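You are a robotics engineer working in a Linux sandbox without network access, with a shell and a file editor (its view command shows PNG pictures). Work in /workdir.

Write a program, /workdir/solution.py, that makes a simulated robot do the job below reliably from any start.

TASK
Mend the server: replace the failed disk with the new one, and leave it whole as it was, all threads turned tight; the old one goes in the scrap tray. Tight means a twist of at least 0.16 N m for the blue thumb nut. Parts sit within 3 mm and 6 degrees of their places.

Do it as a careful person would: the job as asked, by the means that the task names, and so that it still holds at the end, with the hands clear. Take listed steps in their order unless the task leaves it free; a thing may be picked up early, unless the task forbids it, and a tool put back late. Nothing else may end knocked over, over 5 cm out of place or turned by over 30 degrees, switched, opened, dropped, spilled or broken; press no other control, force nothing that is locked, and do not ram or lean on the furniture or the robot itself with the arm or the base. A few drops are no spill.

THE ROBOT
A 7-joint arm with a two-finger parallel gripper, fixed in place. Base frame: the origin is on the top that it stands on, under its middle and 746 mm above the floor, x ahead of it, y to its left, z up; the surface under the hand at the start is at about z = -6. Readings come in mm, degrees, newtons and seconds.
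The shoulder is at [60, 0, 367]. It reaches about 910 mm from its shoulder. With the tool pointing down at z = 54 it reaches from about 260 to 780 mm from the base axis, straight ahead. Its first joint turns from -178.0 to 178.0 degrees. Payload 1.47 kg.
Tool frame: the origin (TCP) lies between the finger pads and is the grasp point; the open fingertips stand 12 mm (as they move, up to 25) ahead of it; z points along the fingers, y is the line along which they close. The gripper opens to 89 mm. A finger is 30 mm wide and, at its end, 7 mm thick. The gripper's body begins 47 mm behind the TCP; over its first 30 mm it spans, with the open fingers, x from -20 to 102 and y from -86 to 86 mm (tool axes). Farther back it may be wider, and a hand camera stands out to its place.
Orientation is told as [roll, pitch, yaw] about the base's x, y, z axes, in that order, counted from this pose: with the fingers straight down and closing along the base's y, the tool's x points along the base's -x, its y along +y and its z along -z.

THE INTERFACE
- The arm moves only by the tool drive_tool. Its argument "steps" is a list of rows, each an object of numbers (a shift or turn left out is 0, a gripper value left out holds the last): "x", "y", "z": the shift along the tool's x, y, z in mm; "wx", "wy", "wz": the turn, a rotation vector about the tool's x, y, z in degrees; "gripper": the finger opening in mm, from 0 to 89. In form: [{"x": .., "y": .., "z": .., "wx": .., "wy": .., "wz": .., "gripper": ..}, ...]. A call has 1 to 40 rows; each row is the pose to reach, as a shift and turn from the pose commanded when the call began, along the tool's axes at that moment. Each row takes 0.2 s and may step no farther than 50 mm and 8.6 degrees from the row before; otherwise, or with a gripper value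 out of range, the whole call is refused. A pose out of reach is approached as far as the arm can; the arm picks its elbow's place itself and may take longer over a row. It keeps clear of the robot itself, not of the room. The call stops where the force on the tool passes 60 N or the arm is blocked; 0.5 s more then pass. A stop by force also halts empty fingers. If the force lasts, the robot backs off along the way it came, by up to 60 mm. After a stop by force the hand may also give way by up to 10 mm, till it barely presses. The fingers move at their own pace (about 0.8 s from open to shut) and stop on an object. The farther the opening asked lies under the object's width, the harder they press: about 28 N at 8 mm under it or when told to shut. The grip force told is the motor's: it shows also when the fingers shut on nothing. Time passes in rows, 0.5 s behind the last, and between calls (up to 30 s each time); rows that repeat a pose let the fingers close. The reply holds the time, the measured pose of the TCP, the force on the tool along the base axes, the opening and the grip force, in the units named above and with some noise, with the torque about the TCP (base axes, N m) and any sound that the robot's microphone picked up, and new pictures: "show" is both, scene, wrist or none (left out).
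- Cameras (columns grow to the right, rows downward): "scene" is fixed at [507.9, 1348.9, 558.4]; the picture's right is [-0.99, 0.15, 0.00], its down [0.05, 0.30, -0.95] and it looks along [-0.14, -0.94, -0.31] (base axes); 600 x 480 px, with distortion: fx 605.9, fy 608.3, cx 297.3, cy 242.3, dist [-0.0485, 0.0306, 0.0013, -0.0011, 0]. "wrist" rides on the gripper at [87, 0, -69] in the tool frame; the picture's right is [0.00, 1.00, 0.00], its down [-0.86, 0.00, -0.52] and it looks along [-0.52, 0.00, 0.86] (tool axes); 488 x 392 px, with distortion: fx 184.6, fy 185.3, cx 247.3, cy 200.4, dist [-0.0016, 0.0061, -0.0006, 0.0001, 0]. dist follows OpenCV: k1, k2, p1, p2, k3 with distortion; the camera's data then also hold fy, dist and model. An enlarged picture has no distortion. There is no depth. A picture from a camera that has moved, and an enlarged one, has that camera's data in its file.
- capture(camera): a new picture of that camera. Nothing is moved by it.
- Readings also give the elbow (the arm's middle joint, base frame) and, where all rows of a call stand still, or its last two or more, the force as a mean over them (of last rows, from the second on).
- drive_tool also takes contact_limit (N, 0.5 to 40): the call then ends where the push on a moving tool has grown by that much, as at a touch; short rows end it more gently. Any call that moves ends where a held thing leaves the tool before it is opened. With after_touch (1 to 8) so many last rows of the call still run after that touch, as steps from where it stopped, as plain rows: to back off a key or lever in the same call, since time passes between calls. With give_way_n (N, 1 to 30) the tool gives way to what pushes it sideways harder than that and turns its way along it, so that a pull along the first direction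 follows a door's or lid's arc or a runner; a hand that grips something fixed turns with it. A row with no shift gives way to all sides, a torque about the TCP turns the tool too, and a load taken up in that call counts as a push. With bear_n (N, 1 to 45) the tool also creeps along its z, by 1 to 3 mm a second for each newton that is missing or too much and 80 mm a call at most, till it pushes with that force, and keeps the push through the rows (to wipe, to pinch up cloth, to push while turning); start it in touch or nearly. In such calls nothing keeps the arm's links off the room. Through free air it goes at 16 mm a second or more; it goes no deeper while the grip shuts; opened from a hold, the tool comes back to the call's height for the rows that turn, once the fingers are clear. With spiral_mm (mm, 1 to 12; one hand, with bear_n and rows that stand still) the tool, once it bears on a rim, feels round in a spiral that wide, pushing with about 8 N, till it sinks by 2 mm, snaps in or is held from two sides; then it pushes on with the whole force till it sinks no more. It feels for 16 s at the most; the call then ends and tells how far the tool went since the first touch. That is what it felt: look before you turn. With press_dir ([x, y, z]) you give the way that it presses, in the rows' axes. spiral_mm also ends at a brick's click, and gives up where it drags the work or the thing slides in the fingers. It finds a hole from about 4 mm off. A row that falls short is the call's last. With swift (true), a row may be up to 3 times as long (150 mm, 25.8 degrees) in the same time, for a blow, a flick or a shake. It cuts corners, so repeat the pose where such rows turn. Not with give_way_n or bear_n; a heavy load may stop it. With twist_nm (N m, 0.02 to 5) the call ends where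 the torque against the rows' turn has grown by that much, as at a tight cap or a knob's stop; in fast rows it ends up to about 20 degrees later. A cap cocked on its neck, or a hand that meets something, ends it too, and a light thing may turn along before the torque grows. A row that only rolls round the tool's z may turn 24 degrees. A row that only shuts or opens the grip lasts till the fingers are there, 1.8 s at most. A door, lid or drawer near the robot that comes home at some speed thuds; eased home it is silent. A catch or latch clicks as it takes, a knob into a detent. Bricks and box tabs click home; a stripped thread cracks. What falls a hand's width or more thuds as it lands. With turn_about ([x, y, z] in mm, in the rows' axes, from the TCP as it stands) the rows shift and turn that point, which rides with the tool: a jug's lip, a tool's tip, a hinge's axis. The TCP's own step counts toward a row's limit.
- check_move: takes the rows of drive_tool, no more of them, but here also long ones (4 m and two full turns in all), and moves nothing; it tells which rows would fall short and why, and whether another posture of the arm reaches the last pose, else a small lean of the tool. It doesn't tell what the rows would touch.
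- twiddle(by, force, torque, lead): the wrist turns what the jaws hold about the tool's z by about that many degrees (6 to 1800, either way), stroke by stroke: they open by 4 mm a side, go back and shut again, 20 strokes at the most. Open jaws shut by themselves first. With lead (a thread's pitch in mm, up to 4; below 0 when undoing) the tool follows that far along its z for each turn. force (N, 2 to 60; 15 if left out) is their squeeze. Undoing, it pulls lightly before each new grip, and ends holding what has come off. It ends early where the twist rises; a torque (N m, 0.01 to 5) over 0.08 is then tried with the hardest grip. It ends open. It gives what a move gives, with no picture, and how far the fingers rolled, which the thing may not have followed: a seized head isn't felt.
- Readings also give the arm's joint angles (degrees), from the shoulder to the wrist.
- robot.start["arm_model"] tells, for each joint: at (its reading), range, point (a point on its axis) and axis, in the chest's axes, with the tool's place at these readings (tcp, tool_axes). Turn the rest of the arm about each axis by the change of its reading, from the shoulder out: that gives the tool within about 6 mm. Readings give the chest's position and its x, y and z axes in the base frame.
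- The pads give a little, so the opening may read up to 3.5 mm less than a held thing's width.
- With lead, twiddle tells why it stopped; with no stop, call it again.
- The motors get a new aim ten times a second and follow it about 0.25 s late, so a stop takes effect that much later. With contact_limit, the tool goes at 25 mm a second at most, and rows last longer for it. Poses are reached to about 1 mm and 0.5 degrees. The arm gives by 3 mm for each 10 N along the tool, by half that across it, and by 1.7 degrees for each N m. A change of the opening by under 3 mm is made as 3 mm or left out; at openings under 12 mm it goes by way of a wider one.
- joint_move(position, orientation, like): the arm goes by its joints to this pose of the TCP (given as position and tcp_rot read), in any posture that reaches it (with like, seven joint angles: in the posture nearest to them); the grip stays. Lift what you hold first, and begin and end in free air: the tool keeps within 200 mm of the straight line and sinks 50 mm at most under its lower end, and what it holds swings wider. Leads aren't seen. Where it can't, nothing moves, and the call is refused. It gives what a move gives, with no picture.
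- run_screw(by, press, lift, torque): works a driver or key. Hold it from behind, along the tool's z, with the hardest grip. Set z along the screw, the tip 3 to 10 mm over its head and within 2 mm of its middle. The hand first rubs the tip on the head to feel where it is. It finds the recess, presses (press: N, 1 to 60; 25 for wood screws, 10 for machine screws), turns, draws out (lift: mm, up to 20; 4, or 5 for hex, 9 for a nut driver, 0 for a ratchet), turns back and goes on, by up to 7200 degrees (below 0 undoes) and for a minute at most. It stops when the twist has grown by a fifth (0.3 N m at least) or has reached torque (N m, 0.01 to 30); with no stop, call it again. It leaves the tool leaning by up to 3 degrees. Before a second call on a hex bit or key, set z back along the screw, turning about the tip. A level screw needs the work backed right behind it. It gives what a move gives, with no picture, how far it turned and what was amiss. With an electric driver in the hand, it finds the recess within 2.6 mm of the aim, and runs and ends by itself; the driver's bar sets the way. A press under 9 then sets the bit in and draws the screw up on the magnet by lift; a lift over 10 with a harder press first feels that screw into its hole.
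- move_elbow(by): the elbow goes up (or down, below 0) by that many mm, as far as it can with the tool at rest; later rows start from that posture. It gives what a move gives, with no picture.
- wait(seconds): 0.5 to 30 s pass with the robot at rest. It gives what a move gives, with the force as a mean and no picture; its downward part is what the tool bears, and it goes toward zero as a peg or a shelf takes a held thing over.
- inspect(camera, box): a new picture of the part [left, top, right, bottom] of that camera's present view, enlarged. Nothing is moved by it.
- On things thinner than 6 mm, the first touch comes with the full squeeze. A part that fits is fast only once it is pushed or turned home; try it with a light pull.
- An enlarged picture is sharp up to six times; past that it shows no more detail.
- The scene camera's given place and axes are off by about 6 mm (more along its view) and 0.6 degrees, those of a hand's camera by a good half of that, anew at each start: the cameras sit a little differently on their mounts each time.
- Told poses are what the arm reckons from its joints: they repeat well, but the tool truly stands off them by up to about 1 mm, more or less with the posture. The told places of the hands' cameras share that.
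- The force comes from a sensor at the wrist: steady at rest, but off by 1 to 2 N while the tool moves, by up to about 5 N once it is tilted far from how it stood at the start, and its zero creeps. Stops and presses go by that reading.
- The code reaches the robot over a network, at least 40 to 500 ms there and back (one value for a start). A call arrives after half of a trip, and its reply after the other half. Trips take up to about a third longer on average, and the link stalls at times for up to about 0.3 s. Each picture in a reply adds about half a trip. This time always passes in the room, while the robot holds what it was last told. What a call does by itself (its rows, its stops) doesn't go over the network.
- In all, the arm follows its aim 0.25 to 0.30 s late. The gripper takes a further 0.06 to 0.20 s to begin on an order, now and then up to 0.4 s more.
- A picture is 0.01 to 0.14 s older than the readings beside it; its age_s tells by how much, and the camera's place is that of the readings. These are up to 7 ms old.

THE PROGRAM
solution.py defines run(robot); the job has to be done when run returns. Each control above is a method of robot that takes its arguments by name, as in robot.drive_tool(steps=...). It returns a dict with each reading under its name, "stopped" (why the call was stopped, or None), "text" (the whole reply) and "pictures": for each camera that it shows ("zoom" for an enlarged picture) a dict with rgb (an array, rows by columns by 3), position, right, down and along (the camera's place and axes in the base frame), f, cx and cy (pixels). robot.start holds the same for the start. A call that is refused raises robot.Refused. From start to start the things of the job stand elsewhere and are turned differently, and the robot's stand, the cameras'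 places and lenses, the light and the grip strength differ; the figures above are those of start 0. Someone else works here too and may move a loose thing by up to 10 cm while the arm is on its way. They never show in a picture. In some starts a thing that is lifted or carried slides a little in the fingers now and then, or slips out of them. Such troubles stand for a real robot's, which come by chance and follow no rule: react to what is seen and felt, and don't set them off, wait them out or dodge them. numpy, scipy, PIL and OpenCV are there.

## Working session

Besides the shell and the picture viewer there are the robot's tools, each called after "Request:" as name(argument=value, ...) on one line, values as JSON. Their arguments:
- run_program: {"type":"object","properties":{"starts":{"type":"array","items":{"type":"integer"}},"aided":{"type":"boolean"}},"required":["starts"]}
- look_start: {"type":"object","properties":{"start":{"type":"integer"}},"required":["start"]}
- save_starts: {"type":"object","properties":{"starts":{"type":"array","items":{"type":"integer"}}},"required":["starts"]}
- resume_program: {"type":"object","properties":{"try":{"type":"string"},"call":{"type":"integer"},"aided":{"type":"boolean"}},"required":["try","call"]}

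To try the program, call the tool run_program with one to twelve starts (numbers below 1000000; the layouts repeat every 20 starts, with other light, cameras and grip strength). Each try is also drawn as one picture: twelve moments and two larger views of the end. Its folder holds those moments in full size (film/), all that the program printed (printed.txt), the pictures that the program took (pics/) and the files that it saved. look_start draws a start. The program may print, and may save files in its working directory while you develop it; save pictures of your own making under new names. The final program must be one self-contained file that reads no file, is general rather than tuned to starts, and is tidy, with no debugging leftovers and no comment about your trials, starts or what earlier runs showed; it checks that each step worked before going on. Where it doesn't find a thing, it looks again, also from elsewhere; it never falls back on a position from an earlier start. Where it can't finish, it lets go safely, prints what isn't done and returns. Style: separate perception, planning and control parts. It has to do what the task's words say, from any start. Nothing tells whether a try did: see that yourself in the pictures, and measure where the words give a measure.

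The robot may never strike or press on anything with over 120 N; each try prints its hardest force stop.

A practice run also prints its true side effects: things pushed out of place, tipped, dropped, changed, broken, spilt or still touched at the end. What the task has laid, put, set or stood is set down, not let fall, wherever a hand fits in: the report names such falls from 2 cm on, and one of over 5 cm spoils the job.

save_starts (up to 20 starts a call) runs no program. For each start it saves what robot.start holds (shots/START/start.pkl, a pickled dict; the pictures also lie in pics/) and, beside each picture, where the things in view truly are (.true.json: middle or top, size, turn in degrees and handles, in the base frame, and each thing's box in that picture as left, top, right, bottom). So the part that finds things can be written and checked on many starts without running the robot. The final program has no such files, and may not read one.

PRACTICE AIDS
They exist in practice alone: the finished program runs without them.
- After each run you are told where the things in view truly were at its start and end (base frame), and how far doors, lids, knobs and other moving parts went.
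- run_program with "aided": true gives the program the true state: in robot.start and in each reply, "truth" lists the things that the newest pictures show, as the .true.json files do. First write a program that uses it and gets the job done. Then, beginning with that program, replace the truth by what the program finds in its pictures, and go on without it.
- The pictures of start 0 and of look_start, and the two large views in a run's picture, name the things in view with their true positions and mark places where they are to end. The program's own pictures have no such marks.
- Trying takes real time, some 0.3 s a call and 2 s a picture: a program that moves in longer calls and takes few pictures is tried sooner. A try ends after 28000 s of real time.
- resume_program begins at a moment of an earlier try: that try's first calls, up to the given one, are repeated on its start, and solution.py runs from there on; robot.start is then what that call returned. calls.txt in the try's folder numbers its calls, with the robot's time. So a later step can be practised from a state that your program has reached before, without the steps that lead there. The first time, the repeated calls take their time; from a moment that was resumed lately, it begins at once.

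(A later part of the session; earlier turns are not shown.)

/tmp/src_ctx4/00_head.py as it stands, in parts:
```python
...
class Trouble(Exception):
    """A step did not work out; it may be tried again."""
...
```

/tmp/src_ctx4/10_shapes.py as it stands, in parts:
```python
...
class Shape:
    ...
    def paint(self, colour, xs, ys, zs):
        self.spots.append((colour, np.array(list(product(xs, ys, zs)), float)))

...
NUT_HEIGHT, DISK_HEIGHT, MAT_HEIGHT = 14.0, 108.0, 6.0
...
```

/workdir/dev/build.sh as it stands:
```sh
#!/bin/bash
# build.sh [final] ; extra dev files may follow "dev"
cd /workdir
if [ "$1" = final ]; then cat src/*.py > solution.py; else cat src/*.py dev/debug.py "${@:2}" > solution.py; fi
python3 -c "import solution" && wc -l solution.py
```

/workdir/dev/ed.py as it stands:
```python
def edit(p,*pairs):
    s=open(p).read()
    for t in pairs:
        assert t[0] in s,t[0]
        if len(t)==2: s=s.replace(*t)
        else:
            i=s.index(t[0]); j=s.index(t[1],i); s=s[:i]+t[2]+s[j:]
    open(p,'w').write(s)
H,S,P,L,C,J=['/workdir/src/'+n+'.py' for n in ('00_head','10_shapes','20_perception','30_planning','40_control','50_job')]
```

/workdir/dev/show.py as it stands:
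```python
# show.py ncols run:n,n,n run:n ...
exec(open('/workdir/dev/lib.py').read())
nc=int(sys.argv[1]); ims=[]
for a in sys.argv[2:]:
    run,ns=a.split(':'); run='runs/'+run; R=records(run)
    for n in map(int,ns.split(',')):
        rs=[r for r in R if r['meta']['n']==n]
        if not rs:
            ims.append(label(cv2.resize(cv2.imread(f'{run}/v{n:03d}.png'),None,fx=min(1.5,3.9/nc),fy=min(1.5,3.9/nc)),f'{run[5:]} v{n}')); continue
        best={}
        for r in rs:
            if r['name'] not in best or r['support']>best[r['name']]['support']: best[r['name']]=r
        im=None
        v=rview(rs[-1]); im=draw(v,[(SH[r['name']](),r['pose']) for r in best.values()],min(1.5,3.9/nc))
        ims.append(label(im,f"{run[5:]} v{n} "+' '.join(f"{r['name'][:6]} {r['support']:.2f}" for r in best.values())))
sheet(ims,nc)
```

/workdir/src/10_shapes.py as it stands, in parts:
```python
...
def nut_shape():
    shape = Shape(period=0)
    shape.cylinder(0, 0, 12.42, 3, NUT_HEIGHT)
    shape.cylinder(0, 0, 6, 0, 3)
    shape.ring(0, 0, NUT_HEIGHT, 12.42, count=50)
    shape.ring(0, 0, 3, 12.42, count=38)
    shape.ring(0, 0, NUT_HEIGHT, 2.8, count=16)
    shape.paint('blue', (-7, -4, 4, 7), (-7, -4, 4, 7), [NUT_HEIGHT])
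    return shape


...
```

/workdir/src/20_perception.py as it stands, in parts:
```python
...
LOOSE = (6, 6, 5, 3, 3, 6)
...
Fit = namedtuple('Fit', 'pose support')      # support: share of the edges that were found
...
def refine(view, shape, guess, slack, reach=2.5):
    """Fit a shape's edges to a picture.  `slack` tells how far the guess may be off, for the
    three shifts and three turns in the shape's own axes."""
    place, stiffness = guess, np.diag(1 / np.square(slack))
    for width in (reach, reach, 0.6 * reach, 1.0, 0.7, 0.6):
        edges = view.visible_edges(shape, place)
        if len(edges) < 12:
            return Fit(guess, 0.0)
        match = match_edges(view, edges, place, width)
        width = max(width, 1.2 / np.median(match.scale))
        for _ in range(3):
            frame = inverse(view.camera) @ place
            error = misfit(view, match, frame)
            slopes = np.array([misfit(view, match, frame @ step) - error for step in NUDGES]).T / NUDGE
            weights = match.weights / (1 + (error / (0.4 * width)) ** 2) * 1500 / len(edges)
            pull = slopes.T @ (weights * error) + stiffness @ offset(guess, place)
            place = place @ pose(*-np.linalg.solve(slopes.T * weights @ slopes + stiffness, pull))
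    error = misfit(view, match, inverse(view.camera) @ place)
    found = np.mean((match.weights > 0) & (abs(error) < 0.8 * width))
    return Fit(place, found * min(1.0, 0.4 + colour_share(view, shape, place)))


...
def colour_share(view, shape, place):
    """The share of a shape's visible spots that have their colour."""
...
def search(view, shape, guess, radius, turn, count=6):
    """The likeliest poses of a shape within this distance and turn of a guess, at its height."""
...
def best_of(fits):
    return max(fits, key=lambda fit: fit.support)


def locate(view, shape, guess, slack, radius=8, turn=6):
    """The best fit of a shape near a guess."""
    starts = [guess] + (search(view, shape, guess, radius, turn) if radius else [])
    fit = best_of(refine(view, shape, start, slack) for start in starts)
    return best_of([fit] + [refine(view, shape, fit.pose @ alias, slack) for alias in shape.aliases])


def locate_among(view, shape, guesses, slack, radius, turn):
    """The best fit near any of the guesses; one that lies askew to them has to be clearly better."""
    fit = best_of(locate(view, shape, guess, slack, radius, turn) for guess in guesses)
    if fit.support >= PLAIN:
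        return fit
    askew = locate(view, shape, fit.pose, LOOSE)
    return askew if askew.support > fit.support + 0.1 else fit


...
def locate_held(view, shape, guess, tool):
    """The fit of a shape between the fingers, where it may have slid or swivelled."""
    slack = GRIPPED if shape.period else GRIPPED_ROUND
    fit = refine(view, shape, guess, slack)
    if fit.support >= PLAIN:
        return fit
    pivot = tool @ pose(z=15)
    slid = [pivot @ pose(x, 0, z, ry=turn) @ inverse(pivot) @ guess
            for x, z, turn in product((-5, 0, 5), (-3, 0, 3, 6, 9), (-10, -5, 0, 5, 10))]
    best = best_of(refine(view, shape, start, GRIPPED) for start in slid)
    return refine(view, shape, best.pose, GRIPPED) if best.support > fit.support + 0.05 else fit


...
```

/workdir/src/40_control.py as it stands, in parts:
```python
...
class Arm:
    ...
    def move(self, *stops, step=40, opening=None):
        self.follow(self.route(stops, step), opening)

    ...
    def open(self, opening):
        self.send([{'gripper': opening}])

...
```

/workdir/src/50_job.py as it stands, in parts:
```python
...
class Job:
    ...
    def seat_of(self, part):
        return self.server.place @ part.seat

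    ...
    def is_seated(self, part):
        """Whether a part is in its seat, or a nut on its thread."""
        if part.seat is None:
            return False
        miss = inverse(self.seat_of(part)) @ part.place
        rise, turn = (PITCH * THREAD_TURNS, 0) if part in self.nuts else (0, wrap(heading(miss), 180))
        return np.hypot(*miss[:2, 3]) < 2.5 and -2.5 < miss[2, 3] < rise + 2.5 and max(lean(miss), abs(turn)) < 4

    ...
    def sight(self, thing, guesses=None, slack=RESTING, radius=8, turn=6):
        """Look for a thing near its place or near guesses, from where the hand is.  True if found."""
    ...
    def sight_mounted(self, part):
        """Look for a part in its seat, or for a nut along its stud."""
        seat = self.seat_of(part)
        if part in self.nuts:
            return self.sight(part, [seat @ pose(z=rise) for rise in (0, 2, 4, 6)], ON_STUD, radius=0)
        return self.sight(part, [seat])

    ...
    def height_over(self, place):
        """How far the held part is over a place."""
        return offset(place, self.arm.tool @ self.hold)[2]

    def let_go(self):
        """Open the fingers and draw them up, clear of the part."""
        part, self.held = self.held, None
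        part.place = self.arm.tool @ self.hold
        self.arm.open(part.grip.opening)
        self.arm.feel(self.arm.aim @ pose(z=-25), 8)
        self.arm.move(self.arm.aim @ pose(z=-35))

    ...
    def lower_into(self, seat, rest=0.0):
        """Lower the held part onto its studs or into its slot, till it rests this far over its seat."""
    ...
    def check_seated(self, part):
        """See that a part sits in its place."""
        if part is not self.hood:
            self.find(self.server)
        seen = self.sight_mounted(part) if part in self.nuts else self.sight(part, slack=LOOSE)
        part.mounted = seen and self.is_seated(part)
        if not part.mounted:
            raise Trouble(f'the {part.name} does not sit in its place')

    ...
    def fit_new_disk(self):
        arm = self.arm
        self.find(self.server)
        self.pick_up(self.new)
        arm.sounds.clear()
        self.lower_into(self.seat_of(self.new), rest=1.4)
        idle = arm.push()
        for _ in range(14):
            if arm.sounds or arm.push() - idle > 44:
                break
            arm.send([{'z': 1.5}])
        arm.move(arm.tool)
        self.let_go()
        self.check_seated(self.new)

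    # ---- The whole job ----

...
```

```bash
cd /workdir && cat > dev/sum.py <<'E'
import sys,re,glob
for run in sorted(glob.glob(f'runs/{sys.argv[1]}*'),key=lambda r:int(r.split('start')[1])):
    L=open(run+'/log.txt').read().split('\n'); tq=[];on=False;weak=[];wig=[];tr=[];part='';snd=[];slide=[]
    for i,l in enumerate(L):
        m=re.search(r'> (?:grasp|pick_up) (.*)',l)
        if m: part=m.group(1)[:6]
        if '> tighten' in l: on=True; tq.append([])
        elif on and 'send' in l:
            if "'gripper': 33" in l or 'send 1 ' not in l: on=False
            elif 'wz' in l: tq[-1].append(round(100*float(re.search(r"Tz (\S+)",l).group(1))))
        m=re.search(r'locate\w* v(\d+) (.*) sup (\S+)',l)
        if m and float(m.group(3))<0.78: weak.append(f'v{int(m.group(1))}:{m.group(2)[:6]}={m.group(3)}')
        if 'locate_held' in l:
            d=[float(x) for x in re.search(r' d \[(.*)\]',l).group(1).split()]
            if max(map(abs,d))>2.5: slide.append(f"v{int(m.group(1))}:{part}{[round(x) for x in d]}".replace(' ',''))
        if 'WIGGLE' in l: wig.append(part)
        if '!!' in l and '!!' not in L[i-1]: tr.append(f"L{i+1} {l.split()[0]}s {l.split('!!')[1][:100]} ({part})")
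        if 'send' in l and re.search('thud|crack|pop|snap|click',l): snd.append(re.search('thud|crack|pop|snap|click',l).group(0)+':'+part[:3])
    print('==',run[5:],'untwist',sum('UNTWIST' in l for l in L),'wig',*wig,'| snd',*snd)
    print('   tq',*[f'{len(t)}:{t[-3:]}'.replace(' ','') for t in tq],'| weak',*weak[:14],'| slide' if slide else '',*slide)
    for t in tr[:8]: print('   ',t)
E
python3 dev/sum.py 020; grep -h -B2 -A2 WIGGLE runs/020_*/log.txt | cut -c1-170 | head -40
```

```text
== 020_start1 untwist 3 wig fan de first  | snd pop:fai snap:new
   tq 6:[23,27,28] 6:[22,31,31] 10:[24,25,27] | weak v8:scrap =0.62 v13:first =0.65 v19:second=0.58 v80:second=0.58 v81:second=0.64 v93:first =0.65 v94:first =0.64 | slide v30:fande[0,0,-4,0,0,0]
== 020_start2 untwist 2 wig first  | snd pop:fai snap:new thud:fan
   tq 7:[24,28,37] 12:[19,24,34] 2:[33,36] 4:[20,13,35] | weak v8:scrap =0.73 | slide v71:fande[-1,-1,-10,0,0,-1]
    L386 478.4s  lower_into Trouble('stopped in row 6: the held thing left the tool') (fan de)
== 020_start7 untwist 5 wig | snd pop:fai snap:new
   tq 9:[25,22,28] 3:[24,30,29] 4:[20,35,34] | weak v8:scrap =0.68 
== 020_start9 untwist 3 wig | snd pop:fai snap:new
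   tq 7:[20,26,28] 12:[4,19,4] 2:[30,33] 6:[25,25,29] | weak v8:scrap =0.70 v32:server=0.77 | slide v36:clamp[0,0,-4,0,0,0] v53:newdi[0,0,-7,0,0,0]
    L377 538.1s  check_seated Trouble('the clamp bar does not sit in its place') (clamp )
  481.2     send 8 {'z': 9.0} {'contact_limit': 5} -> [  0.2  -0.3 179.6  -0.7   0.8] F [0.2, 0.4, -0.5] Tz 0.02 g 48.0 j -22 15 -23 126 9 39 25  
  482.6     send 6 {'z': 17.0} {'contact_limit': 5} -> [  0.    0.1 174.8  -0.6   0.5] F [0.0, 0.7, 0.4] Tz 0.0 g 48.0 j -23 16 -22 126 10 39 25 STOP 4: touch 
  487.2     send 1 {'WIGGLE': 1.0}  -> [  0.7  -0.1 157.6  -0.4   0.2] F [0.7, 0.3, 2.2] Tz -0.01 g 48.0 j -24 19 -22 126 12 37 23  
  487.2      
  487.2  > let_go
--
  712.6     send 1 {'y': -0.4}  -> [-56.7   0.  191.3   0.2   0.7] F [0.0, 0.3, 0.2] Tz 0.0 g 23.5 j -41 5 0 135 2 39 34  
  714.7     send 7 {'z': 8.0} {'contact_limit': 5} -> [-56.6  -0.2 185.8   0.2   0.7] F [-0.4, 0.5, 0.5] Tz 0.0 g 23.5 j -41 6 -1 136 2 38 34 STOP 7: touch 
  719.3     send 1 {'WIGGLE': 1.0}  -> [-57.3  -0.6 179.7  -0.    0.6] F [-3.7, 2.8, 4.5] Tz 0.02 g 23.5 j -40 7 -1 136 2 38 34  
  719.3      
  719.3  > let_go
--
  741.7     send 1 {'x': 0.4, 'y': -0.5, 'z': -0.3}  -> [-57.    0.6 190.6   0.1   0.2] F [0.2, -0.7, 0.2] Tz 0.0 g 23.1 j 0 2 -22 139 1 40 -24  
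  744.0     send 7 {'z': 8.0} {'contact_limit': 5} -> [-56.7   1.  185.6   0.1   0.2] F [0.2, -0.9, 0.3] Tz 0.0 g 23.1 j 0 3 -22 139 1 39 -24 STOP 7: touch 
  748.6     send 1 {'WIGGLE': 1.0}  -> [-57.9   1.  179.5  -0.2   0.5] F [-2.9, 2.4, 4.5] Tz 0.02 g 23.1 j 0 3 -22 139 1 38 -24  
  748.6      
  748.6  > let_go
```

View /workdir/runs/020_start1/film.png

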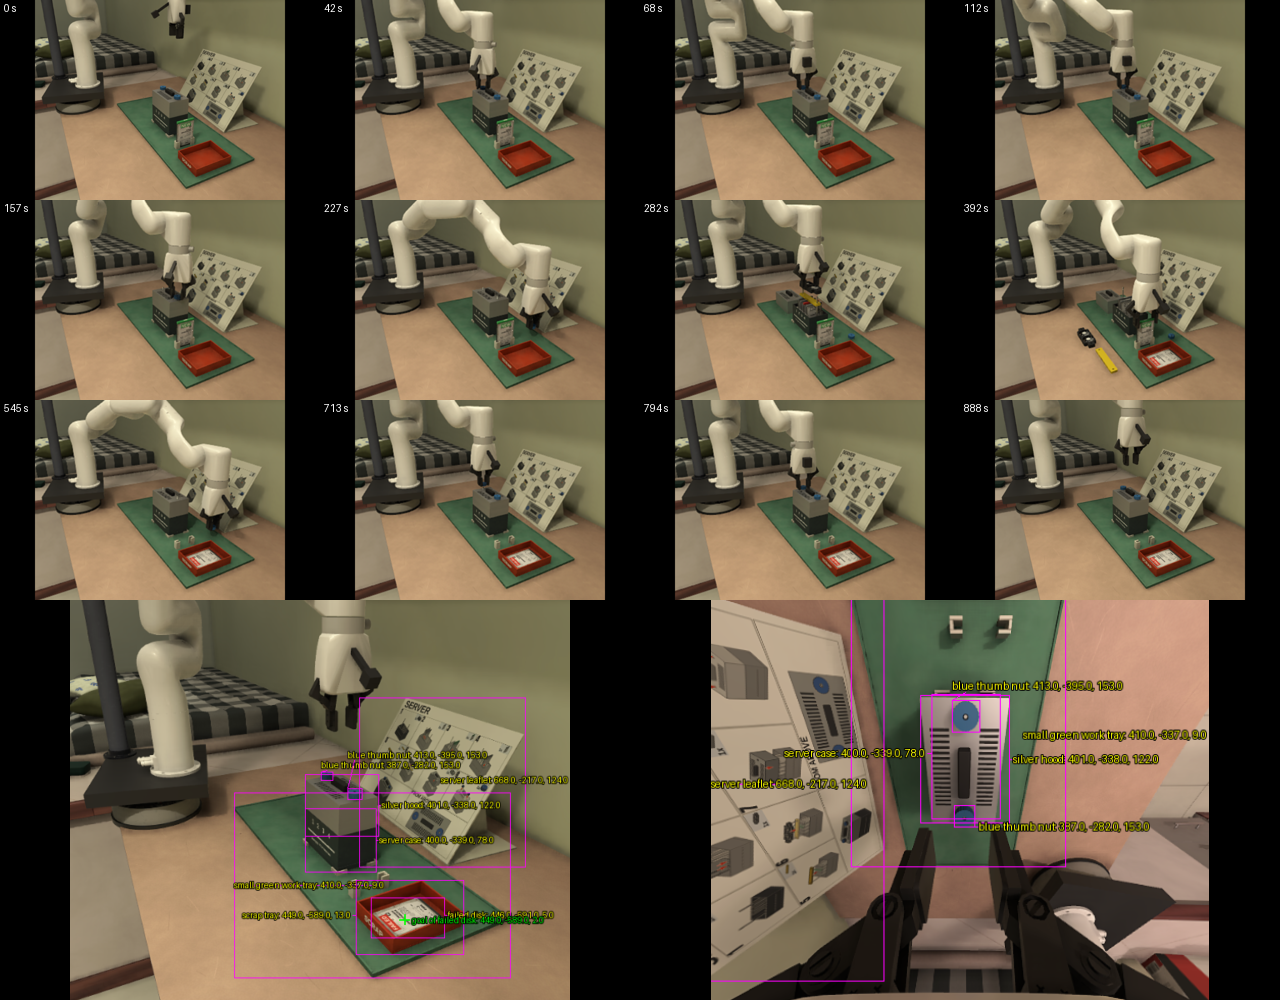

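```bash
cd /workdir && python3 dev/show.py 3 020_start1:13,19,80,93 020_start9:32,53 && sed -n '380,400p' runs/020_start2/log.txt | cut -c1-170; echo; sed -n '362,385p' runs/020_start9/log.txt | cut -c1-170
```

```text
  474.1     send 4 {'z': -10.0} {'contact_limit': 10} -> [  1.8 194.9  28.8  -0.4   0.1] F [0.1, -0.8, -0.8] Tz 0.0 g 47.9 j -1 32 4 133 -9 16 11  
  476.4     send 8 {'z': -37.3} {'contact_limit': 10} -> [  2.  194.9  65.9  -0.4   0.1] F [0.0, -0.3, -1.3] Tz -0.01 g 47.9 j -2 25 6 134 -8 21 10  
  476.4  > check_hold
  476.4     locate_held v066 fan deck sup 0.99 at [  0.9 194.9  40.3  -0.3   0.3] d [-0.6  -0.29 -0.4  -0.    0.28 -0.07] 0.0s
  476.4  > lower_into
  478.4     send 7 {'z': -148.8}  -> [  2.  194.8 195.3  -0.4   0.1] F [-0.1, -0.3, -0.5] Tz -0.01 g 36.0 j -4 6 9 133 -2 41 6 STOP 6: the held thing left the tool thud
  478.4  !! lower_into Trouble('stopped in row 6: the held thing left the tool')
  478.4  !! put_back Trouble('stopped in row 6: the held thing left the tool')
  478.4  > recover
  481.3     send 1 {'gripper': 44.0}  -> [  2.  194.8 195.3  -0.4   0.1] F [0.1, -0.4, -0.3] Tz -0.01 g 43.9 j -4 6 9 133 -2 41 6  
  483.1     send 6 {'z': -30.0} {'contact_limit': 10} -> [  2.4 195.1 225.7  -0.4   0.1] F [0.4, -0.8, -0.2] Tz 0.0 g 43.9 j -4 2 9 131 -1 46 5  
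  483.1  > retrieve fan deck
  483.1  > find fan deck
  484.2     send 2 {'x': -1.1, 'z': 12.2}  -> [  0.8 194.3 213.   -0.4   0.1] F [-0.1, -0.6, -0.1] Tz 0.0 g 59.8 j -4 3 9 132 -1 44 5  
  484.2     locate_among v067 fan deck sup 0.94 at [  0.9 191.1  -5.4   1.7   0.1] d [ 0.25 -3.65 -0.52  0.   -0.04  1.95] 0.2s
  484.2  > put_back fan deck
  484.2  > find server
  487.2     send 6 {'y': 194.7, 'z': -31.0}  -> [  0.1   1.  244.1   0.2   0.2] F [-0.1, -0.5, -0.4] Tz -0.01 g 59.8 j -17 5 -3 125 0 50 -21  
  487.2     locate_among v068 server sup 0.91 at [ 0.3  0.2 -0.1  0.   0. ] d [ 0.31  0.2  -0.14  0.01 -0.01  0.02] 0.2s
  487.2  > pick_up fan deck
  487.2  > reach_for fan deck

  522.5     send 1 {'y': 0.4}  -> [  0.3   0.5 190.2  -0.    0.2] F [0.5, -0.5, -1.0] Tz 0.0 g 23.9 j -52 4 14 136 -1 40 -38  
  523.5     send 1 {'y': 0.4}  -> [  0.7  -0.6 190.   -0.1   0.2] F [0.4, -0.6, -1.0] Tz 0.0 g 23.9 j -52 4 14 136 -1 40 -38  
  524.5     send 1 {'x': -0.4, 'y': -0.4}  -> [  0.4  -0.1 189.6   0.4   0.5] F [0.4, -0.4, -0.9] Tz -0.01 g 23.9 j -52 5 14 135 -2 41 -38  
  526.9     send 8 {'z': 9.0} {'contact_limit': 5} -> [ -0.   -0.1 180.4   0.4   0.5] F [0.6, -0.2, -1.0] Tz 0.0 g 23.9 j -52 6 14 136 -2 39 -37  
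  529.7     send 10 {'z': 27.0} {'contact_limit': 5} -> [ -0.4   0.3 153.3   0.4   0.5] F [0.7, -0.5, -1.1] Tz 0.0 g 23.9 j -52 10 13 137 -4 34 -36  
  531.9     send 7 {'z': 10.5} {'contact_limit': 5} -> [  0.4   0.1 148.    0.4   0.5] F [-0.1, -0.2, 0.5] Tz 0.0 g 23.9 j -52 10 13 137 -4 34 -36 STOP 7: touch 
  531.9  > let_go
  533.3     send 1 {'gripper': 36.0}  -> [  0.4   0.1 148.    0.4   0.5] F [0.5, -0.7, -0.7] Tz 0.0 g 35.9 j -52 10 13 137 -4 34 -36  
  535.3     send 6 {'z': -25.0} {'contact_limit': 8} -> [ -0.1   0.3 173.4   0.4   0.5] F [0.6, -0.5, -0.6] Tz -0.01 g 35.9 j -52 7 13 136 -2 38 -37  
  536.8     send 3 {'z': -35.0}  -> [ -0.1  -0.  207.9   0.4   0.5] F [0.5, -0.7, -0.5] Tz -0.02 g 35.9 j -52 2 13 134 -1 44 -38  
  536.8  > check_seated clamp bar
  536.8  > find server
  538.1     send 3 {'x': -0.4, 'y': -0.5, 'z': -36.2, 'wy': 0.3, 'wz': 0.5}  -> [ -0.2   0.1 244.4  -0.    0.2] F [0.5, -0.3, -0.4] Tz -0.01 g 35.9 j -51 -2 12 133 0 49 -
  538.1     locate_among v061 server sup 0.80 at [-0.2 -0.1 -0.1  0.   0. ] d [-0.24 -0.12 -0.11 -0.01 -0.    0.  ] 0.5s
  538.1     locate_among v062 clamp bar sup 0.87 at [  0.2  -0.3 124.3   0.4   4.4] d [-0.06 -0.54  1.99 -4.5  -1.07  0.01] 0.4s
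  538.1  !! check_seated Trouble('the clamp bar does not sit in its place')
  538.1  !! put_back Trouble('the clamp bar does not sit in its place')
  538.1  > recover
  542.8     send 1 {'gripper': 43.9}  -> [ -0.2   0.1 244.1  -0.    0.2] F [0.6, -0.6, -0.5] Tz -0.01 g 43.9 j -51 -2 12 133 1 49 -39  
  545.0     send 7 {'z': -30.0} {'contact_limit': 10} -> [ -0.1  -0.  274.3  -0.    0.2] F [0.4, -0.5, -0.6] Tz -0.01 g 43.9 j -51 -5 12 130 2 54 -40  
  545.0  > retrieve clamp bar
  545.0  > find clamp bar
  546.4     send 3 {'x': -0.6, 'z': 57.1}  -> [ -0.9   0.2 216.8  -0.    0.2] F [0.6, -0.6, -0.3] Tz 0.0 g 35.9 j -50 1 12 135 0 44 -39  
  546.4     locate_among v063 clamp bar sup 0.87 at [ -0.2   0.5 122.3   0.5   0. ] d [-0.24  0.5   0.29 -0.   -0.02  0.46] 0.3s
```

View /workdir/pics/a.png

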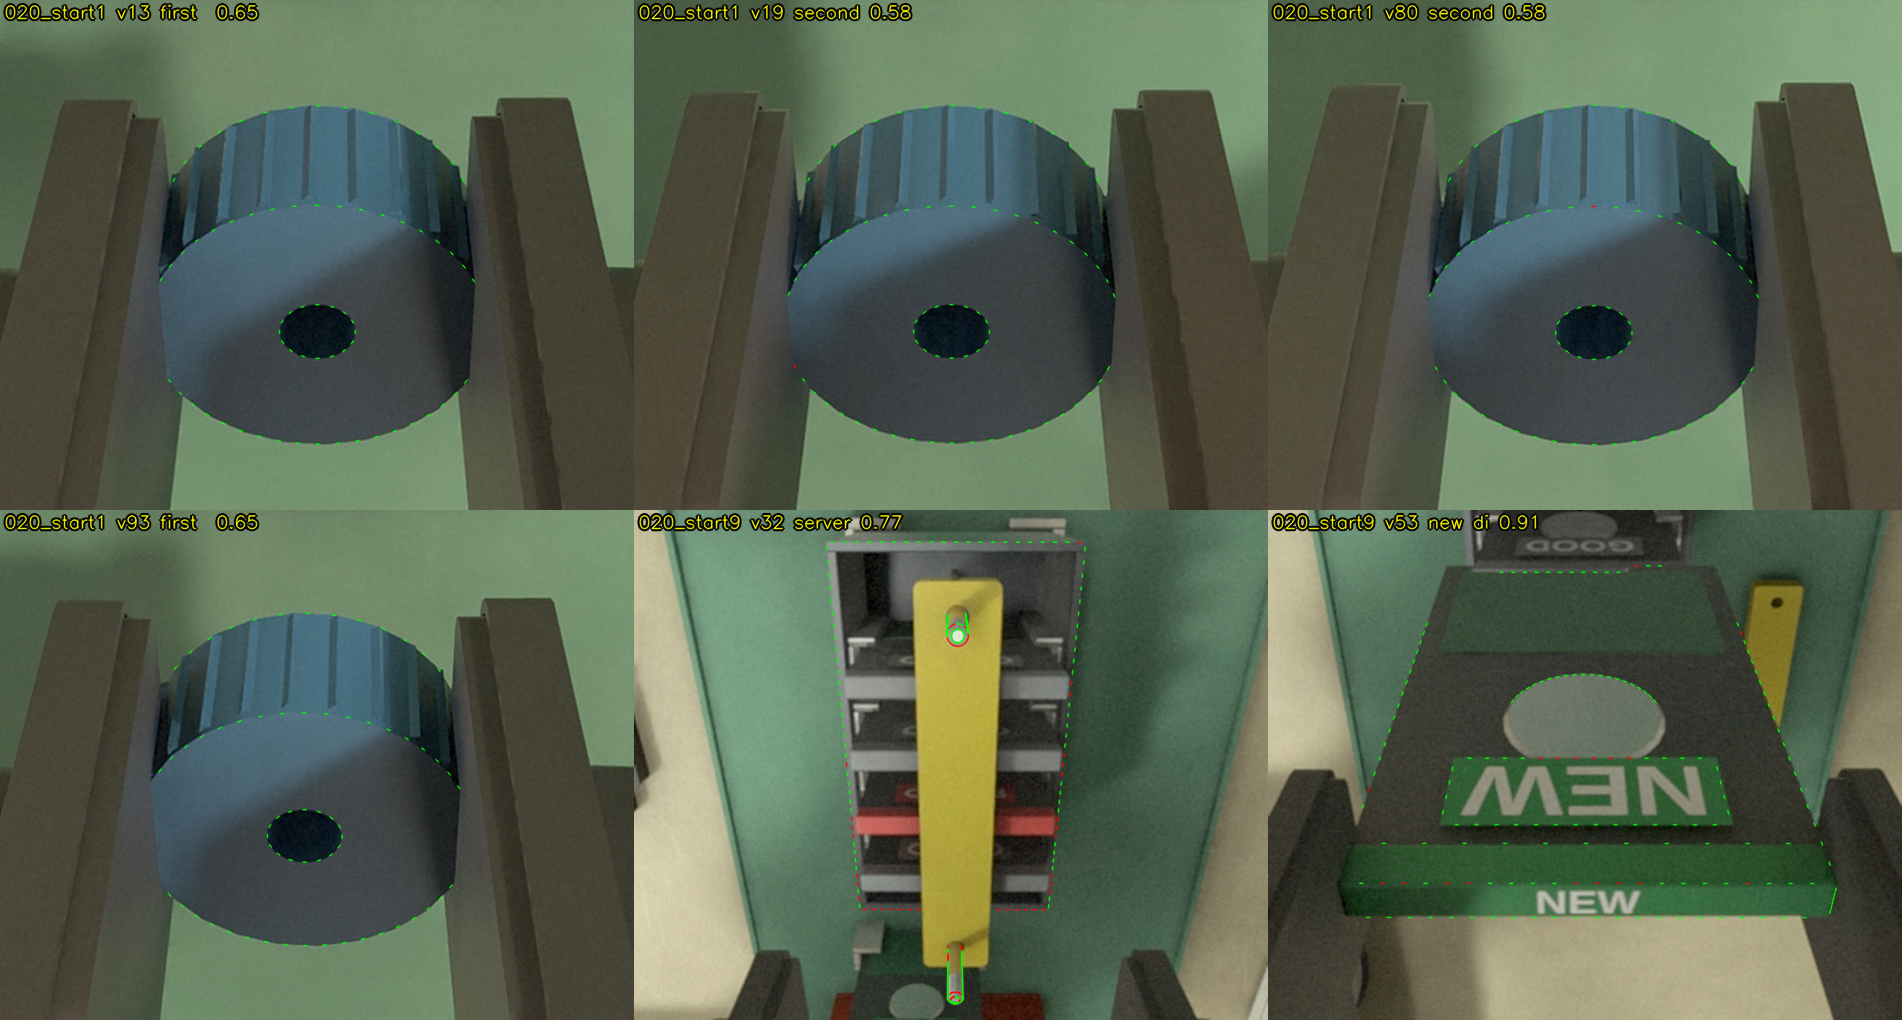

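```bash
cd /workdir && python3 - <<'E'
exec(open('dev/ed.py').read())
edit(P,
("""    found = np.mean((match.weights > 0) & (abs(error) < 0.8 * width))
    return Fit(place, found * min(1.0, 0.4 + colour_share(view, shape, place)))
""","""    return Fit(place, np.mean((match.weights > 0) & (abs(error) < 0.8 * width)))
"""),
("def locate(view","def locate_among",'''def locate(view, shape, guess, slack, radius=8, turn=6):
    """The best fit of a shape near a guess.  The wider the search, the more its colour counts."""
    def fitted(start):
        place, support = refine(view, shape, start, slack)
        return Fit(place, support * min(1.0, (0.4 if radius > 12 else 0.8) + colour_share(view, shape, place)))

    fit = best_of(map(fitted, [guess] + (search(view, shape, guess, radius, turn) if radius else [])))
    return best_of([fit] + [fitted(fit.pose @ alias) for alias in shape.aliases])


'''),
("for start in slid)","for start in slid + [guess @ alias for alias in shape.aliases])"),
)
edit(S,("    shape.paint('blue', (-7, -4, 4, 7), (-7, -4, 4, 7), [NUT_HEIGHT])\n","    shape.paint('blue', (-7, 7), (-7, 0, 7), [NUT_HEIGHT])\n    shape.paint('blue', (-8.8, 8.8), (-8.8, 8.8), (5, 8.5, 12))\n"))
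edit(J,("""        seen = self.sight_mounted(part) if part in self.nuts else self.sight(part, slack=LOOSE)
        part.mounted = seen and self.is_seated(part)
""","""        part.mounted = self.sight_mounted(part) and self.is_seated(part)
"""),
("""        self.lower_into(self.seat_of(self.new), rest=1.4)
""","""        seat = self.seat_of(self.new)
        self.lower_into(seat, rest=1.4)
"""),
("""        arm.move(arm.tool)
        self.let_go()
""","""        arm.move(arm.tool)
        if not arm.sounds and self.height_over(seat) > 1:
            raise Trouble('the new disk does not snap home')
        self.let_go()
"""))
E
dev/build.sh
```

```text
1586 solution.py
```

Request:
run_program(starts=[10,11,12,13,14,15,16,17,18,19,5,6], aided=true)

```text
start 10: the program ran to its end; ended at 870 s after 516 calls; force stops 0; side effects: none; picture: runs/021_start10/film.png
truly, at the start (base frame, mm): silver hood middle [497.0, -176.0, 124.0], turned -173.0 degrees; new disk middle [346.0, -174.0, 53.0], turned -173.0 degrees; blue thumb nut middle [555.0, -169.0, 155.0], turned -173.0 degrees; blue thumb nut middle [440.0, -183.0, 156.0], turned 119.0 degrees; scrap tray top [243.0, -197.0, 3.0], turned -173.0 degrees; server case middle [497.0, -176.0, 79.0], turned -173.0 degrees; small green work tray middle [499.0, -186.0, 10.0], turned -173.0 degrees; scrap tray middle [243.0, -197.0, 14.0], turned -173.0 degrees
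truly, at the end (base frame, mm): silver hood middle [496.0, -176.0, 124.0], turned -173.0 degrees; blue thumb nut middle [554.0, -169.0, 155.0], turned -165.0 degrees; blue thumb nut middle [439.0, -183.0, 155.0], turned -30.0 degrees; failed disk middle [244.0, -204.0, 7.0], turned -128.0 degrees; scrap tray top [243.0, -197.0, 3.0], turned -173.0 degrees; server case middle [497.0, -176.0, 79.0], turned -173.0 degrees; small green work tray middle [498.0, -186.0, 10.0], turned -173.0 degrees; server leaflet middle [439.0, -465.0, 126.0], turned -169.0 degrees; scrap tray middle [243.0, -197.0, 14.0], turned -173.0 degrees
The server is mended.
t 870.2

start 11: the program ran to its end; ended at 944 s after 520 calls; force stops 0; side effects: none; picture: runs/021_start11/film.png
truly, at the start (base frame, mm): silver hood middle [416.0, -225.0, 123.0], turned -176.0 degrees; new disk middle [265.0, -216.0, 52.0], turned -176.0 degrees; blue thumb nut middle [474.0, -221.0, 154.0], turned -176.0 degrees; blue thumb nut middle [358.0, -230.0, 154.0], turned -176.0 degrees; scrap tray top [161.0, -234.0, 2.0], turned -176.0 degrees; server case middle [416.0, -225.0, 78.0], turned -176.0 degrees
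truly, at the end (base frame, mm): silver hood middle [417.0, -225.0, 122.0], turned -175.0 degrees; blue thumb nut middle [474.0, -221.0, 154.0], turned -117.0 degrees; blue thumb nut middle [359.0, -229.0, 154.0], turned -23.0 degrees; failed disk middle [162.0, -241.0, 6.0], turned -100.0 degrees; scrap tray top [161.0, -234.0, 2.0], turned -176.0 degrees; server case middle [416.0, -225.0, 78.0], turned -176.0 degrees; small green work tray middle [417.0, -235.0, 9.0], turned -176.0 degrees; server leaflet middle [463.0, -531.0, 125.0], turned -171.0 degrees; scrap tray middle [161.0, -234.0, 13.0], turned -176.0 degrees
The server is mended.
t 943.9

start 12: the program ran to its end; ended at 873 s after 530 calls; force stops 0; side effects: none; picture: runs/021_start12/film.png
truly, at the start (base frame, mm): silver hood middle [513.0, -74.0, 124.0], turned -172.0 degrees; new disk middle [361.0, -75.0, 54.0], turned -172.0 degrees; blue thumb nut middle [570.0, -65.0, 155.0], turned -50.0 degrees; blue thumb nut middle [455.0, -82.0, 156.0], turned 96.0 degrees; scrap tray top [259.0, -100.0, 4.0], turned -172.0 degrees
truly, at the end (base frame, mm): silver hood middle [513.0, -72.0, 124.0], turned -172.0 degrees; blue thumb nut middle [570.0, -64.0, 155.0], turned -161.0 degrees; blue thumb nut middle [455.0, -81.0, 155.0], turned 35.0 degrees; failed disk middle [260.0, -106.0, 7.0], turned -100.0 degrees; scrap tray top [259.0, -100.0, 4.0], turned -172.0 degrees; server case middle [512.0, -73.0, 80.0], turned -172.0 degrees; small green work tray middle [515.0, -83.0, 11.0], turned -172.0 degrees; server leaflet middle [558.0, -355.0, 126.0], turned -167.0 degrees; scrap tray middle [259.0, -100.0, 15.0], turned -172.0 degrees
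The server is mended.
t 873.0

start 13: the program ran to its end; ended at 971 s after 524 calls; force stops 0; side effects: none; picture: runs/021_start13/film.png
truly, at the start (base frame, mm): silver hood middle [357.0, 388.0, 130.0], turned 11.0 degrees; new disk middle [508.0, 397.0, 59.0], turned 11.0 degrees; blue thumb nut middle [300.0, 377.0, 162.0], turned 94.0 degrees; blue thumb nut middle [414.0, 399.0, 162.0], turned 152.0 degrees; scrap tray top [609.0, 427.0, 9.0], turned 11.0 degrees
truly, at the end (base frame, mm): silver hood middle [356.0, 387.0, 130.0], turned 11.0 degrees; blue thumb nut middle [300.0, 377.0, 161.0], turned 86.0 degrees; blue thumb nut middle [414.0, 398.0, 161.0], turned 75.0 degrees; failed disk middle [612.0, 422.0, 13.0], turned -62.0 degrees; scrap tray top [609.0, 428.0, 9.0], turned 11.0 degrees; server case middle [357.0, 388.0, 86.0], turned 11.0 degrees; small green work tray middle [355.0, 398.0, 16.0], turned 11.0 degrees; server leaflet middle [412.0, 702.0, 132.0], turned 9.0 degrees; scrap tray middle [609.0, 428.0, 20.0], turned 11.0 degrees
The server is mended.
t 971.2

start 14: the program ran to its end; ended at 901 s after 546 calls; force stops 0; side effects: none; picture: runs/021_start14/film.png
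truly, at the start (base frame, mm): silver hood middle [304.0, 370.0, 125.0], turned 40.0 degrees; new disk middle [431.0, 452.0, 55.0], turned 40.0 degrees; blue thumb nut middle [259.0, 333.0, 157.0], turned 74.0 degrees; blue thumb nut middle [348.0, 408.0, 158.0], turned 31.0 degrees; scrap tray top [505.0, 527.0, 5.0], turned 40.0 degrees
truly, at the end (base frame, mm): silver hood middle [303.0, 371.0, 125.0], turned 40.0 degrees; blue thumb nut middle [259.0, 333.0, 156.0], turned -143.0 degrees; blue thumb nut middle [348.0, 407.0, 156.0], turned 130.0 degrees; failed disk middle [509.0, 523.0, 8.0], turned -42.0 degrees; scrap tray top [505.0, 527.0, 5.0], turned 40.0 degrees; server case middle [303.0, 370.0, 81.0], turned 40.0 degrees; small green work tray middle [297.0, 378.0, 12.0], turned 40.0 degrees; server leaflet middle [158.0, 597.0, 127.0], turned 40.0 degrees; scrap tray middle [505.0, 527.0, 16.0], turned 40.0 degrees
The server is mended.
t 901.1

start 15: the program ran to its end; ended at 886 s after 540 calls; force stops 0; side effects: none; picture: runs/021_start15/film.png
truly, at the start (base frame, mm): silver hood middle [520.0, -34.0, 127.0], turned -168.0 degrees; new disk middle [370.0, -47.0, 56.0], turned -168.0 degrees; blue thumb nut middle [577.0, -21.0, 158.0], turned -168.0 degrees; blue thumb nut middle [464.0, -46.0, 158.0], turned -62.0 degrees; scrap tray top [269.0, -79.0, 6.0], turned -168.0 degrees; server leaflet middle [550.0, -342.0, 129.0], turned -163.0 degrees; scrap tray middle [269.0, -79.0, 17.0], turned -168.0 degrees
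truly, at the end (base frame, mm): silver hood middle [520.0, -33.0, 127.0], turned -167.0 degrees; blue thumb nut middle [577.0, -21.0, 158.0], turned 91.0 degrees; blue thumb nut middle [463.0, -46.0, 158.0], turned -129.0 degrees; failed disk middle [269.0, -86.0, 10.0], turned -170.0 degrees; scrap tray top [269.0, -79.0, 6.0], turned -168.0 degrees; server case middle [520.0, -33.0, 83.0], turned -167.0 degrees; small green work tray middle [523.0, -43.0, 13.0], turned -168.0 degrees; server leaflet middle [550.0, -342.0, 129.0], turned -163.0 degrees; scrap tray middle [269.0, -79.0, 17.0], turned -168.0 degrees
The server is mended.
t 885.7

start 16: the program ran to its end; ended at 1136 s after 545 calls; force stops 0; side effects: none; picture: runs/021_start16/film.png
truly, at the start (base frame, mm): silver hood middle [480.0, -152.0, 127.0], turned 178.0 degrees; new disk middle [331.0, -126.0, 56.0], turned 178.0 degrees; blue thumb nut middle [538.0, -155.0, 158.0], turned 178.0 degrees; blue thumb nut middle [422.0, -150.0, 158.0], turned 178.0 degrees; scrap tray top [225.0, -131.0, 6.0], turned 178.0 degrees; server case middle [480.0, -152.0, 83.0], turned 178.0 degrees; small green work tray middle [479.0, -162.0, 13.0], turned 178.0 degrees; scrap tray middle [225.0, -131.0, 17.0], turned 178.0 degrees
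truly, at the end (base frame, mm): silver hood middle [480.0, -152.0, 127.0], turned 178.0 degrees; blue thumb nut middle [537.0, -154.0, 158.0], turned 71.0 degrees; blue thumb nut middle [421.0, -149.0, 158.0], turned -46.0 degrees; failed disk middle [224.0, -137.0, 10.0], turned -150.0 degrees; scrap tray top [225.0, -131.0, 6.0], turned 177.0 degrees; server case middle [479.0, -152.0, 83.0], turned 177.0 degrees; small green work tray middle [479.0, -162.0, 13.0], turned 177.0 degrees; server leaflet middle [515.0, -461.0, 129.0], turned -179.0 degrees; scrap tray middle [225.0, -131.0, 17.0], turned 177.0 degrees
Trouble: it found no way there; nothing moved.
The server is mended.
t 1135.8

start 17: the program ran to its end; ended at 1280 s after 472 calls; force stops 0; side effects: none; picture: runs/021_start17/film.png
truly, at the start (base frame, mm): silver hood middle [420.0, -272.0, 127.0], turned 179.0 degrees; new disk middle [271.0, -250.0, 57.0], turned 179.0 degrees; blue thumb nut middle [478.0, -272.0, 159.0], turned 179.0 degrees; blue thumb nut middle [362.0, -271.0, 159.0], turned 179.0 degrees; scrap tray top [165.0, -259.0, 7.0], turned 179.0 degrees; scrap tray middle [165.0, -259.0, 18.0], turned 179.0 degrees; server case middle [420.0, -272.0, 83.0], turned 179.0 degrees; server leaflet middle [432.0, -585.0, 130.0], turned 176.0 degrees; small green work tray middle [420.0, -282.0, 14.0], turned 179.0 degrees
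truly, at the end (base frame, mm): yellow clamp bar middle [420.0, -272.0, 130.0], turned 179.0 degrees; twin fan deck middle [421.0, -272.0, 142.0], turned 180.0 degrees; silver hood middle [515.0, 9.0, 37.0], turned 165.0 degrees; good disk middle [456.0, -272.0, 71.0], turned 179.0 degrees; good disk middle [432.0, -272.0, 71.0], turned 179.0 degrees; new disk middle [408.0, -271.0, 71.0], turned 179.0 degrees; good disk middle [384.0, -271.0, 71.0], turned 179.0 degrees; blue thumb nut middle [579.0, -347.0, 10.0], turned -71.0 degrees; blue thumb nut middle [580.0, -284.0, 10.0], turned 5.0 degrees; failed disk middle [164.0, -266.0, 11.0], turned -113.0 degrees; server case middle [420.0, -272.0, 83.0], turned 179.0 degrees; small green work tray middle [420.0, -282.0, 14.0], turned 179.0 degrees
Trouble: stopped in row 4: the held thing left the tool.
Trouble: the hood is not to be seen.
Trouble: the hood is not to be seen.
Trouble: the hood is not to be seen.
Trouble: the hood is not to be seen.
Trouble: the hood is not to be seen.
Trouble: the hood is not to be seen.
Trouble: the hood is not to be seen.
Trouble: the hood is not to be seen.
Trouble: the hood is not to be seen.
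Trouble: the hood is not to be seen.
Not done: put back the hood; tighten the second thumb nut; tighten the first thumb nut; check that the second thumb nut is still tight.
t 1279.5

start 18: the program ran to its end; ended at 1029 s after 527 calls; force stops 0; side effects: none; picture: runs/021_start18/film.png
truly, at the start (base frame, mm): silver hood middle [230.0, -405.0, 129.0], turned 135.0 degrees; new disk middle [139.0, -284.0, 58.0], turned 135.0 degrees; blue thumb nut middle [271.0, -446.0, 161.0], turned -167.0 degrees; blue thumb nut middle [190.0, -363.0, 161.0], turned -111.0 degrees; scrap tray top [59.0, -216.0, 8.0], turned 135.0 degrees; server case middle [230.0, -405.0, 84.0], turned 135.0 degrees; small green work tray middle [223.0, -412.0, 15.0], turned 135.0 degrees; server leaflet middle [21.0, -616.0, 131.0], turned 141.0 degrees; scrap tray middle [59.0, -216.0, 19.0], turned 135.0 degrees
truly, at the end (base frame, mm): silver hood middle [230.0, -405.0, 128.0], turned 134.0 degrees; blue thumb nut middle [270.0, -446.0, 160.0], turned -115.0 degrees; blue thumb nut middle [190.0, -363.0, 160.0], turned -12.0 degrees; failed disk middle [54.0, -221.0, 12.0], turned 110.0 degrees; scrap tray top [59.0, -216.0, 8.0], turned 135.0 degrees; server case middle [230.0, -404.0, 84.0], turned 134.0 degrees; small green work tray middle [223.0, -412.0, 15.0], turned 135.0 degrees; server leaflet middle [21.0, -616.0, 131.0], turned 141.0 degrees; scrap tray middle [59.0, -216.0, 19.0], turned 135.0 degrees
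The server is mended.
t 1029.1

start 19: the program ran to its end; ended at 915 s after 523 calls; force stops 0; side effects: none; picture: runs/021_start19/film.png
truly, at the start (base frame, mm): silver hood middle [431.0, 185.0, 126.0], turned -122.0 degrees; new disk middle [335.0, 68.0, 56.0], turned -122.0 degrees; blue thumb nut middle [461.0, 235.0, 158.0], turned -122.0 degrees; blue thumb nut middle [400.0, 136.0, 158.0], turned -122.0 degrees; scrap tray top [288.0, -26.0, 6.0], turned -122.0 degrees; server case middle [431.0, 185.0, 82.0], turned -122.0 degrees; small green work tray middle [439.0, 180.0, 13.0], turned -122.0 degrees
truly, at the end (base frame, mm): silver hood middle [431.0, 186.0, 126.0], turned -122.0 degrees; blue thumb nut middle [462.0, 235.0, 158.0], turned -35.0 degrees; blue thumb nut middle [400.0, 137.0, 158.0], turned -175.0 degrees; failed disk middle [293.0, -28.0, 10.0], turned -45.0 degrees; scrap tray top [287.0, -26.0, 6.0], turned -122.0 degrees; server case middle [431.0, 186.0, 82.0], turned -122.0 degrees; small green work tray middle [439.0, 180.0, 13.0], turned -122.0 degrees; scrap tray middle [287.0, -26.0, 17.0], turned -122.0 degrees; server leaflet middle [748.0, 102.0, 129.0], turned -118.0 degrees
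The server is mended.
t 915.4

start 5: the program ran to its end; ended at 1054 s after 547 calls; force stops 0; side effects: none; picture: runs/021_start5/film.png
truly, at the start (base frame, mm): silver hood middle [538.0, -179.0, 125.0], turned -171.0 degrees; new disk middle [387.0, -182.0, 54.0], turned -171.0 degrees; blue thumb nut middle [595.0, -170.0, 157.0], turned -110.0 degrees; blue thumb nut middle [481.0, -188.0, 157.0], turned 46.0 degrees; scrap tray top [285.0, -208.0, 4.0], turned -171.0 degrees; server case middle [538.0, -179.0, 80.0], turned -171.0 degrees; scrap tray middle [285.0, -208.0, 15.0], turned -171.0 degrees
truly, at the end (base frame, mm): silver hood middle [539.0, -179.0, 124.0], turned -171.0 degrees; blue thumb nut middle [596.0, -170.0, 156.0], turned 65.0 degrees; blue thumb nut middle [481.0, -187.0, 156.0], turned -99.0 degrees; failed disk middle [285.0, -214.0, 8.0], turned -130.0 degrees; scrap tray top [285.0, -208.0, 4.0], turned -171.0 degrees; server case middle [538.0, -179.0, 80.0], turned -172.0 degrees; small green work tray middle [540.0, -189.0, 11.0], turned -171.0 degrees; server leaflet middle [653.0, -469.0, 127.0], turned -176.0 degrees; scrap tray middle [285.0, -208.0, 15.0], turned -171.0 degrees
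The server is mended.
t 1053.5

start 6: the program ran to its end; ended at 918 s after 523 calls; force stops 0; side effects: none; picture: runs/021_start6/film.png
truly, at the start (base frame, mm): silver hood middle [492.0, -103.0, 126.0], turned -177.0 degrees; new disk middle [341.0, -90.0, 55.0], turned -177.0 degrees; blue thumb nut middle [550.0, -100.0, 158.0], turned 107.0 degrees; blue thumb nut middle [434.0, -106.0, 158.0], turned 89.0 degrees
truly, at the end (base frame, mm): silver hood middle [491.0, -104.0, 125.0], turned -177.0 degrees; blue thumb nut middle [549.0, -100.0, 157.0], turned -28.0 degrees; blue thumb nut middle [434.0, -106.0, 157.0], turned -174.0 degrees; failed disk middle [236.0, -113.0, 9.0], turned -140.0 degrees; scrap tray top [236.0, -106.0, 5.0], turned -177.0 degrees; server case middle [491.0, -103.0, 81.0], turned -177.0 degrees; small green work tray middle [492.0, -113.0, 12.0], turned -177.0 degrees; server leaflet middle [517.0, -383.0, 128.0], turned -179.0 degrees; scrap tray middle [236.0, -106.0, 16.0], turned -177.0 degrees
Trouble: it found no way there; nothing moved.
The server is mended.
t 918.2
```

```bash
cd /workdir; python3 dev/sum.py 021 | cut -c1-260
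```

```text
== 021_start5 untwist 7 wig second first  | snd pop:fai snap:new
   tq 9:[22,31,33] 12:[10,13,15] 2:[43,36] 4:[32,21,30] | weak v8:scrap =0.65 
== 021_start6 untwist 3 wig | snd pop:fai snap:new
   tq 9:[32,27,30] 5:[23,33,30] 3:[23,35,33] | weak v8:scrap =0.70 
== 021_start10 untwist 6 wig | snd pop:fai snap:new
   tq 8:[22,24,32] 4:[18,27,40] 2:[25,25] | weak v8:scrap =0.70 
== 021_start11 untwist 3 wig fan de second first  | snd pop:fai snap:new
   tq 8:[28,24,30] 3:[13,27,30] 4:[29,23,34] | weak v8:scrap =0.64 
== 021_start12 untwist 2 wig new di new di first  | snd pop:fai snap:new
   tq 4:[29,24,30] 4:[26,29,32] 6:[26,43,46] | weak v8:scrap =0.70 | slide v24:hood[0,0,-12,0,0,0] v45:failed[-6,0,-3,0,3,0]
== 021_start13 untwist 6 wig | snd pop:fai snap:new
   tq 8:[22,19,29] 6:[19,18,31] 4:[29,32,30] | weak v8:scrap =0.72 
== 021_start14 untwist 5 wig first  | snd pop:fai snap:new
   tq 8:[27,30,28] 7:[38,27,36] 5:[21,39,29] | weak v8:scrap =0.69 v41:server=0.77 
== 021_start15 untwist 3 wig | snd pop:fai snap:new
   tq 7:[20,29,33] 12:[21,21,25] 3:[30,26,44] 4:[23,33,40] | weak v8:scrap =0.77 
== 021_start16 untwist 5 wig | snd pop:fai snap:new
   tq 6:[21,32,36] 5:[17,30,33] 4:[32,22,34] | weak v8:scrap =0.66 
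== 021_start17 untwist 11 wig | snd pop:fai snap:new
   tq | weak v8:scrap =0.73 v24:hood=0.24 v25:hood=0.33 v26:hood=0.29 v27:hood=0.38 v28:hood=0.28 v29:hood=0.32 v30:hood=0.48 v31:hood=0.29 v32:hood=0.37 v33:hood=0.48 v34:hood=0.21 v35:hood=0.29 v36:hood=0.30 
    L171 301.8s  park Trouble('stopped in row 4: the held thing left the tool') (hood)
    L193 340.4s  hunt Trouble('the hood is not to be seen') (hood)
    L217 415.1s  hunt Trouble('the hood is not to be seen') (hood)
    L242 489.5s  hunt Trouble('the hood is not to be seen') (hood)
    L267 564.4s  hunt Trouble('the hood is not to be seen') (hood)
    L302 703.1s  hunt Trouble('the hood is not to be seen') (hood)
    L570 1027.3s  hunt Trouble('the hood is not to be seen') (hood)
    L596 1083.9s  hunt Trouble('the hood is not to be seen') (hood)
== 021_start18 untwist 2 wig first  | snd pop:fai snap:new
   tq 7:[30,24,31] 5:[31,25,37] 4:[26,39,40] | weak v8:scrap =0.69 | slide v59:clamp[9,0,0,0,0,0]
== 021_start19 untwist 2 wig second first  | snd pop:fai snap:new
   tq 12:[25,23,31] 7:[22,29,40] 6:[25,29,35] | weak v8:scrap =0.76 v8:new di=0.76 v32:server=0.76 v61:server=0.77 | slide v44:failed[0,1,-5,0,0,0]
```

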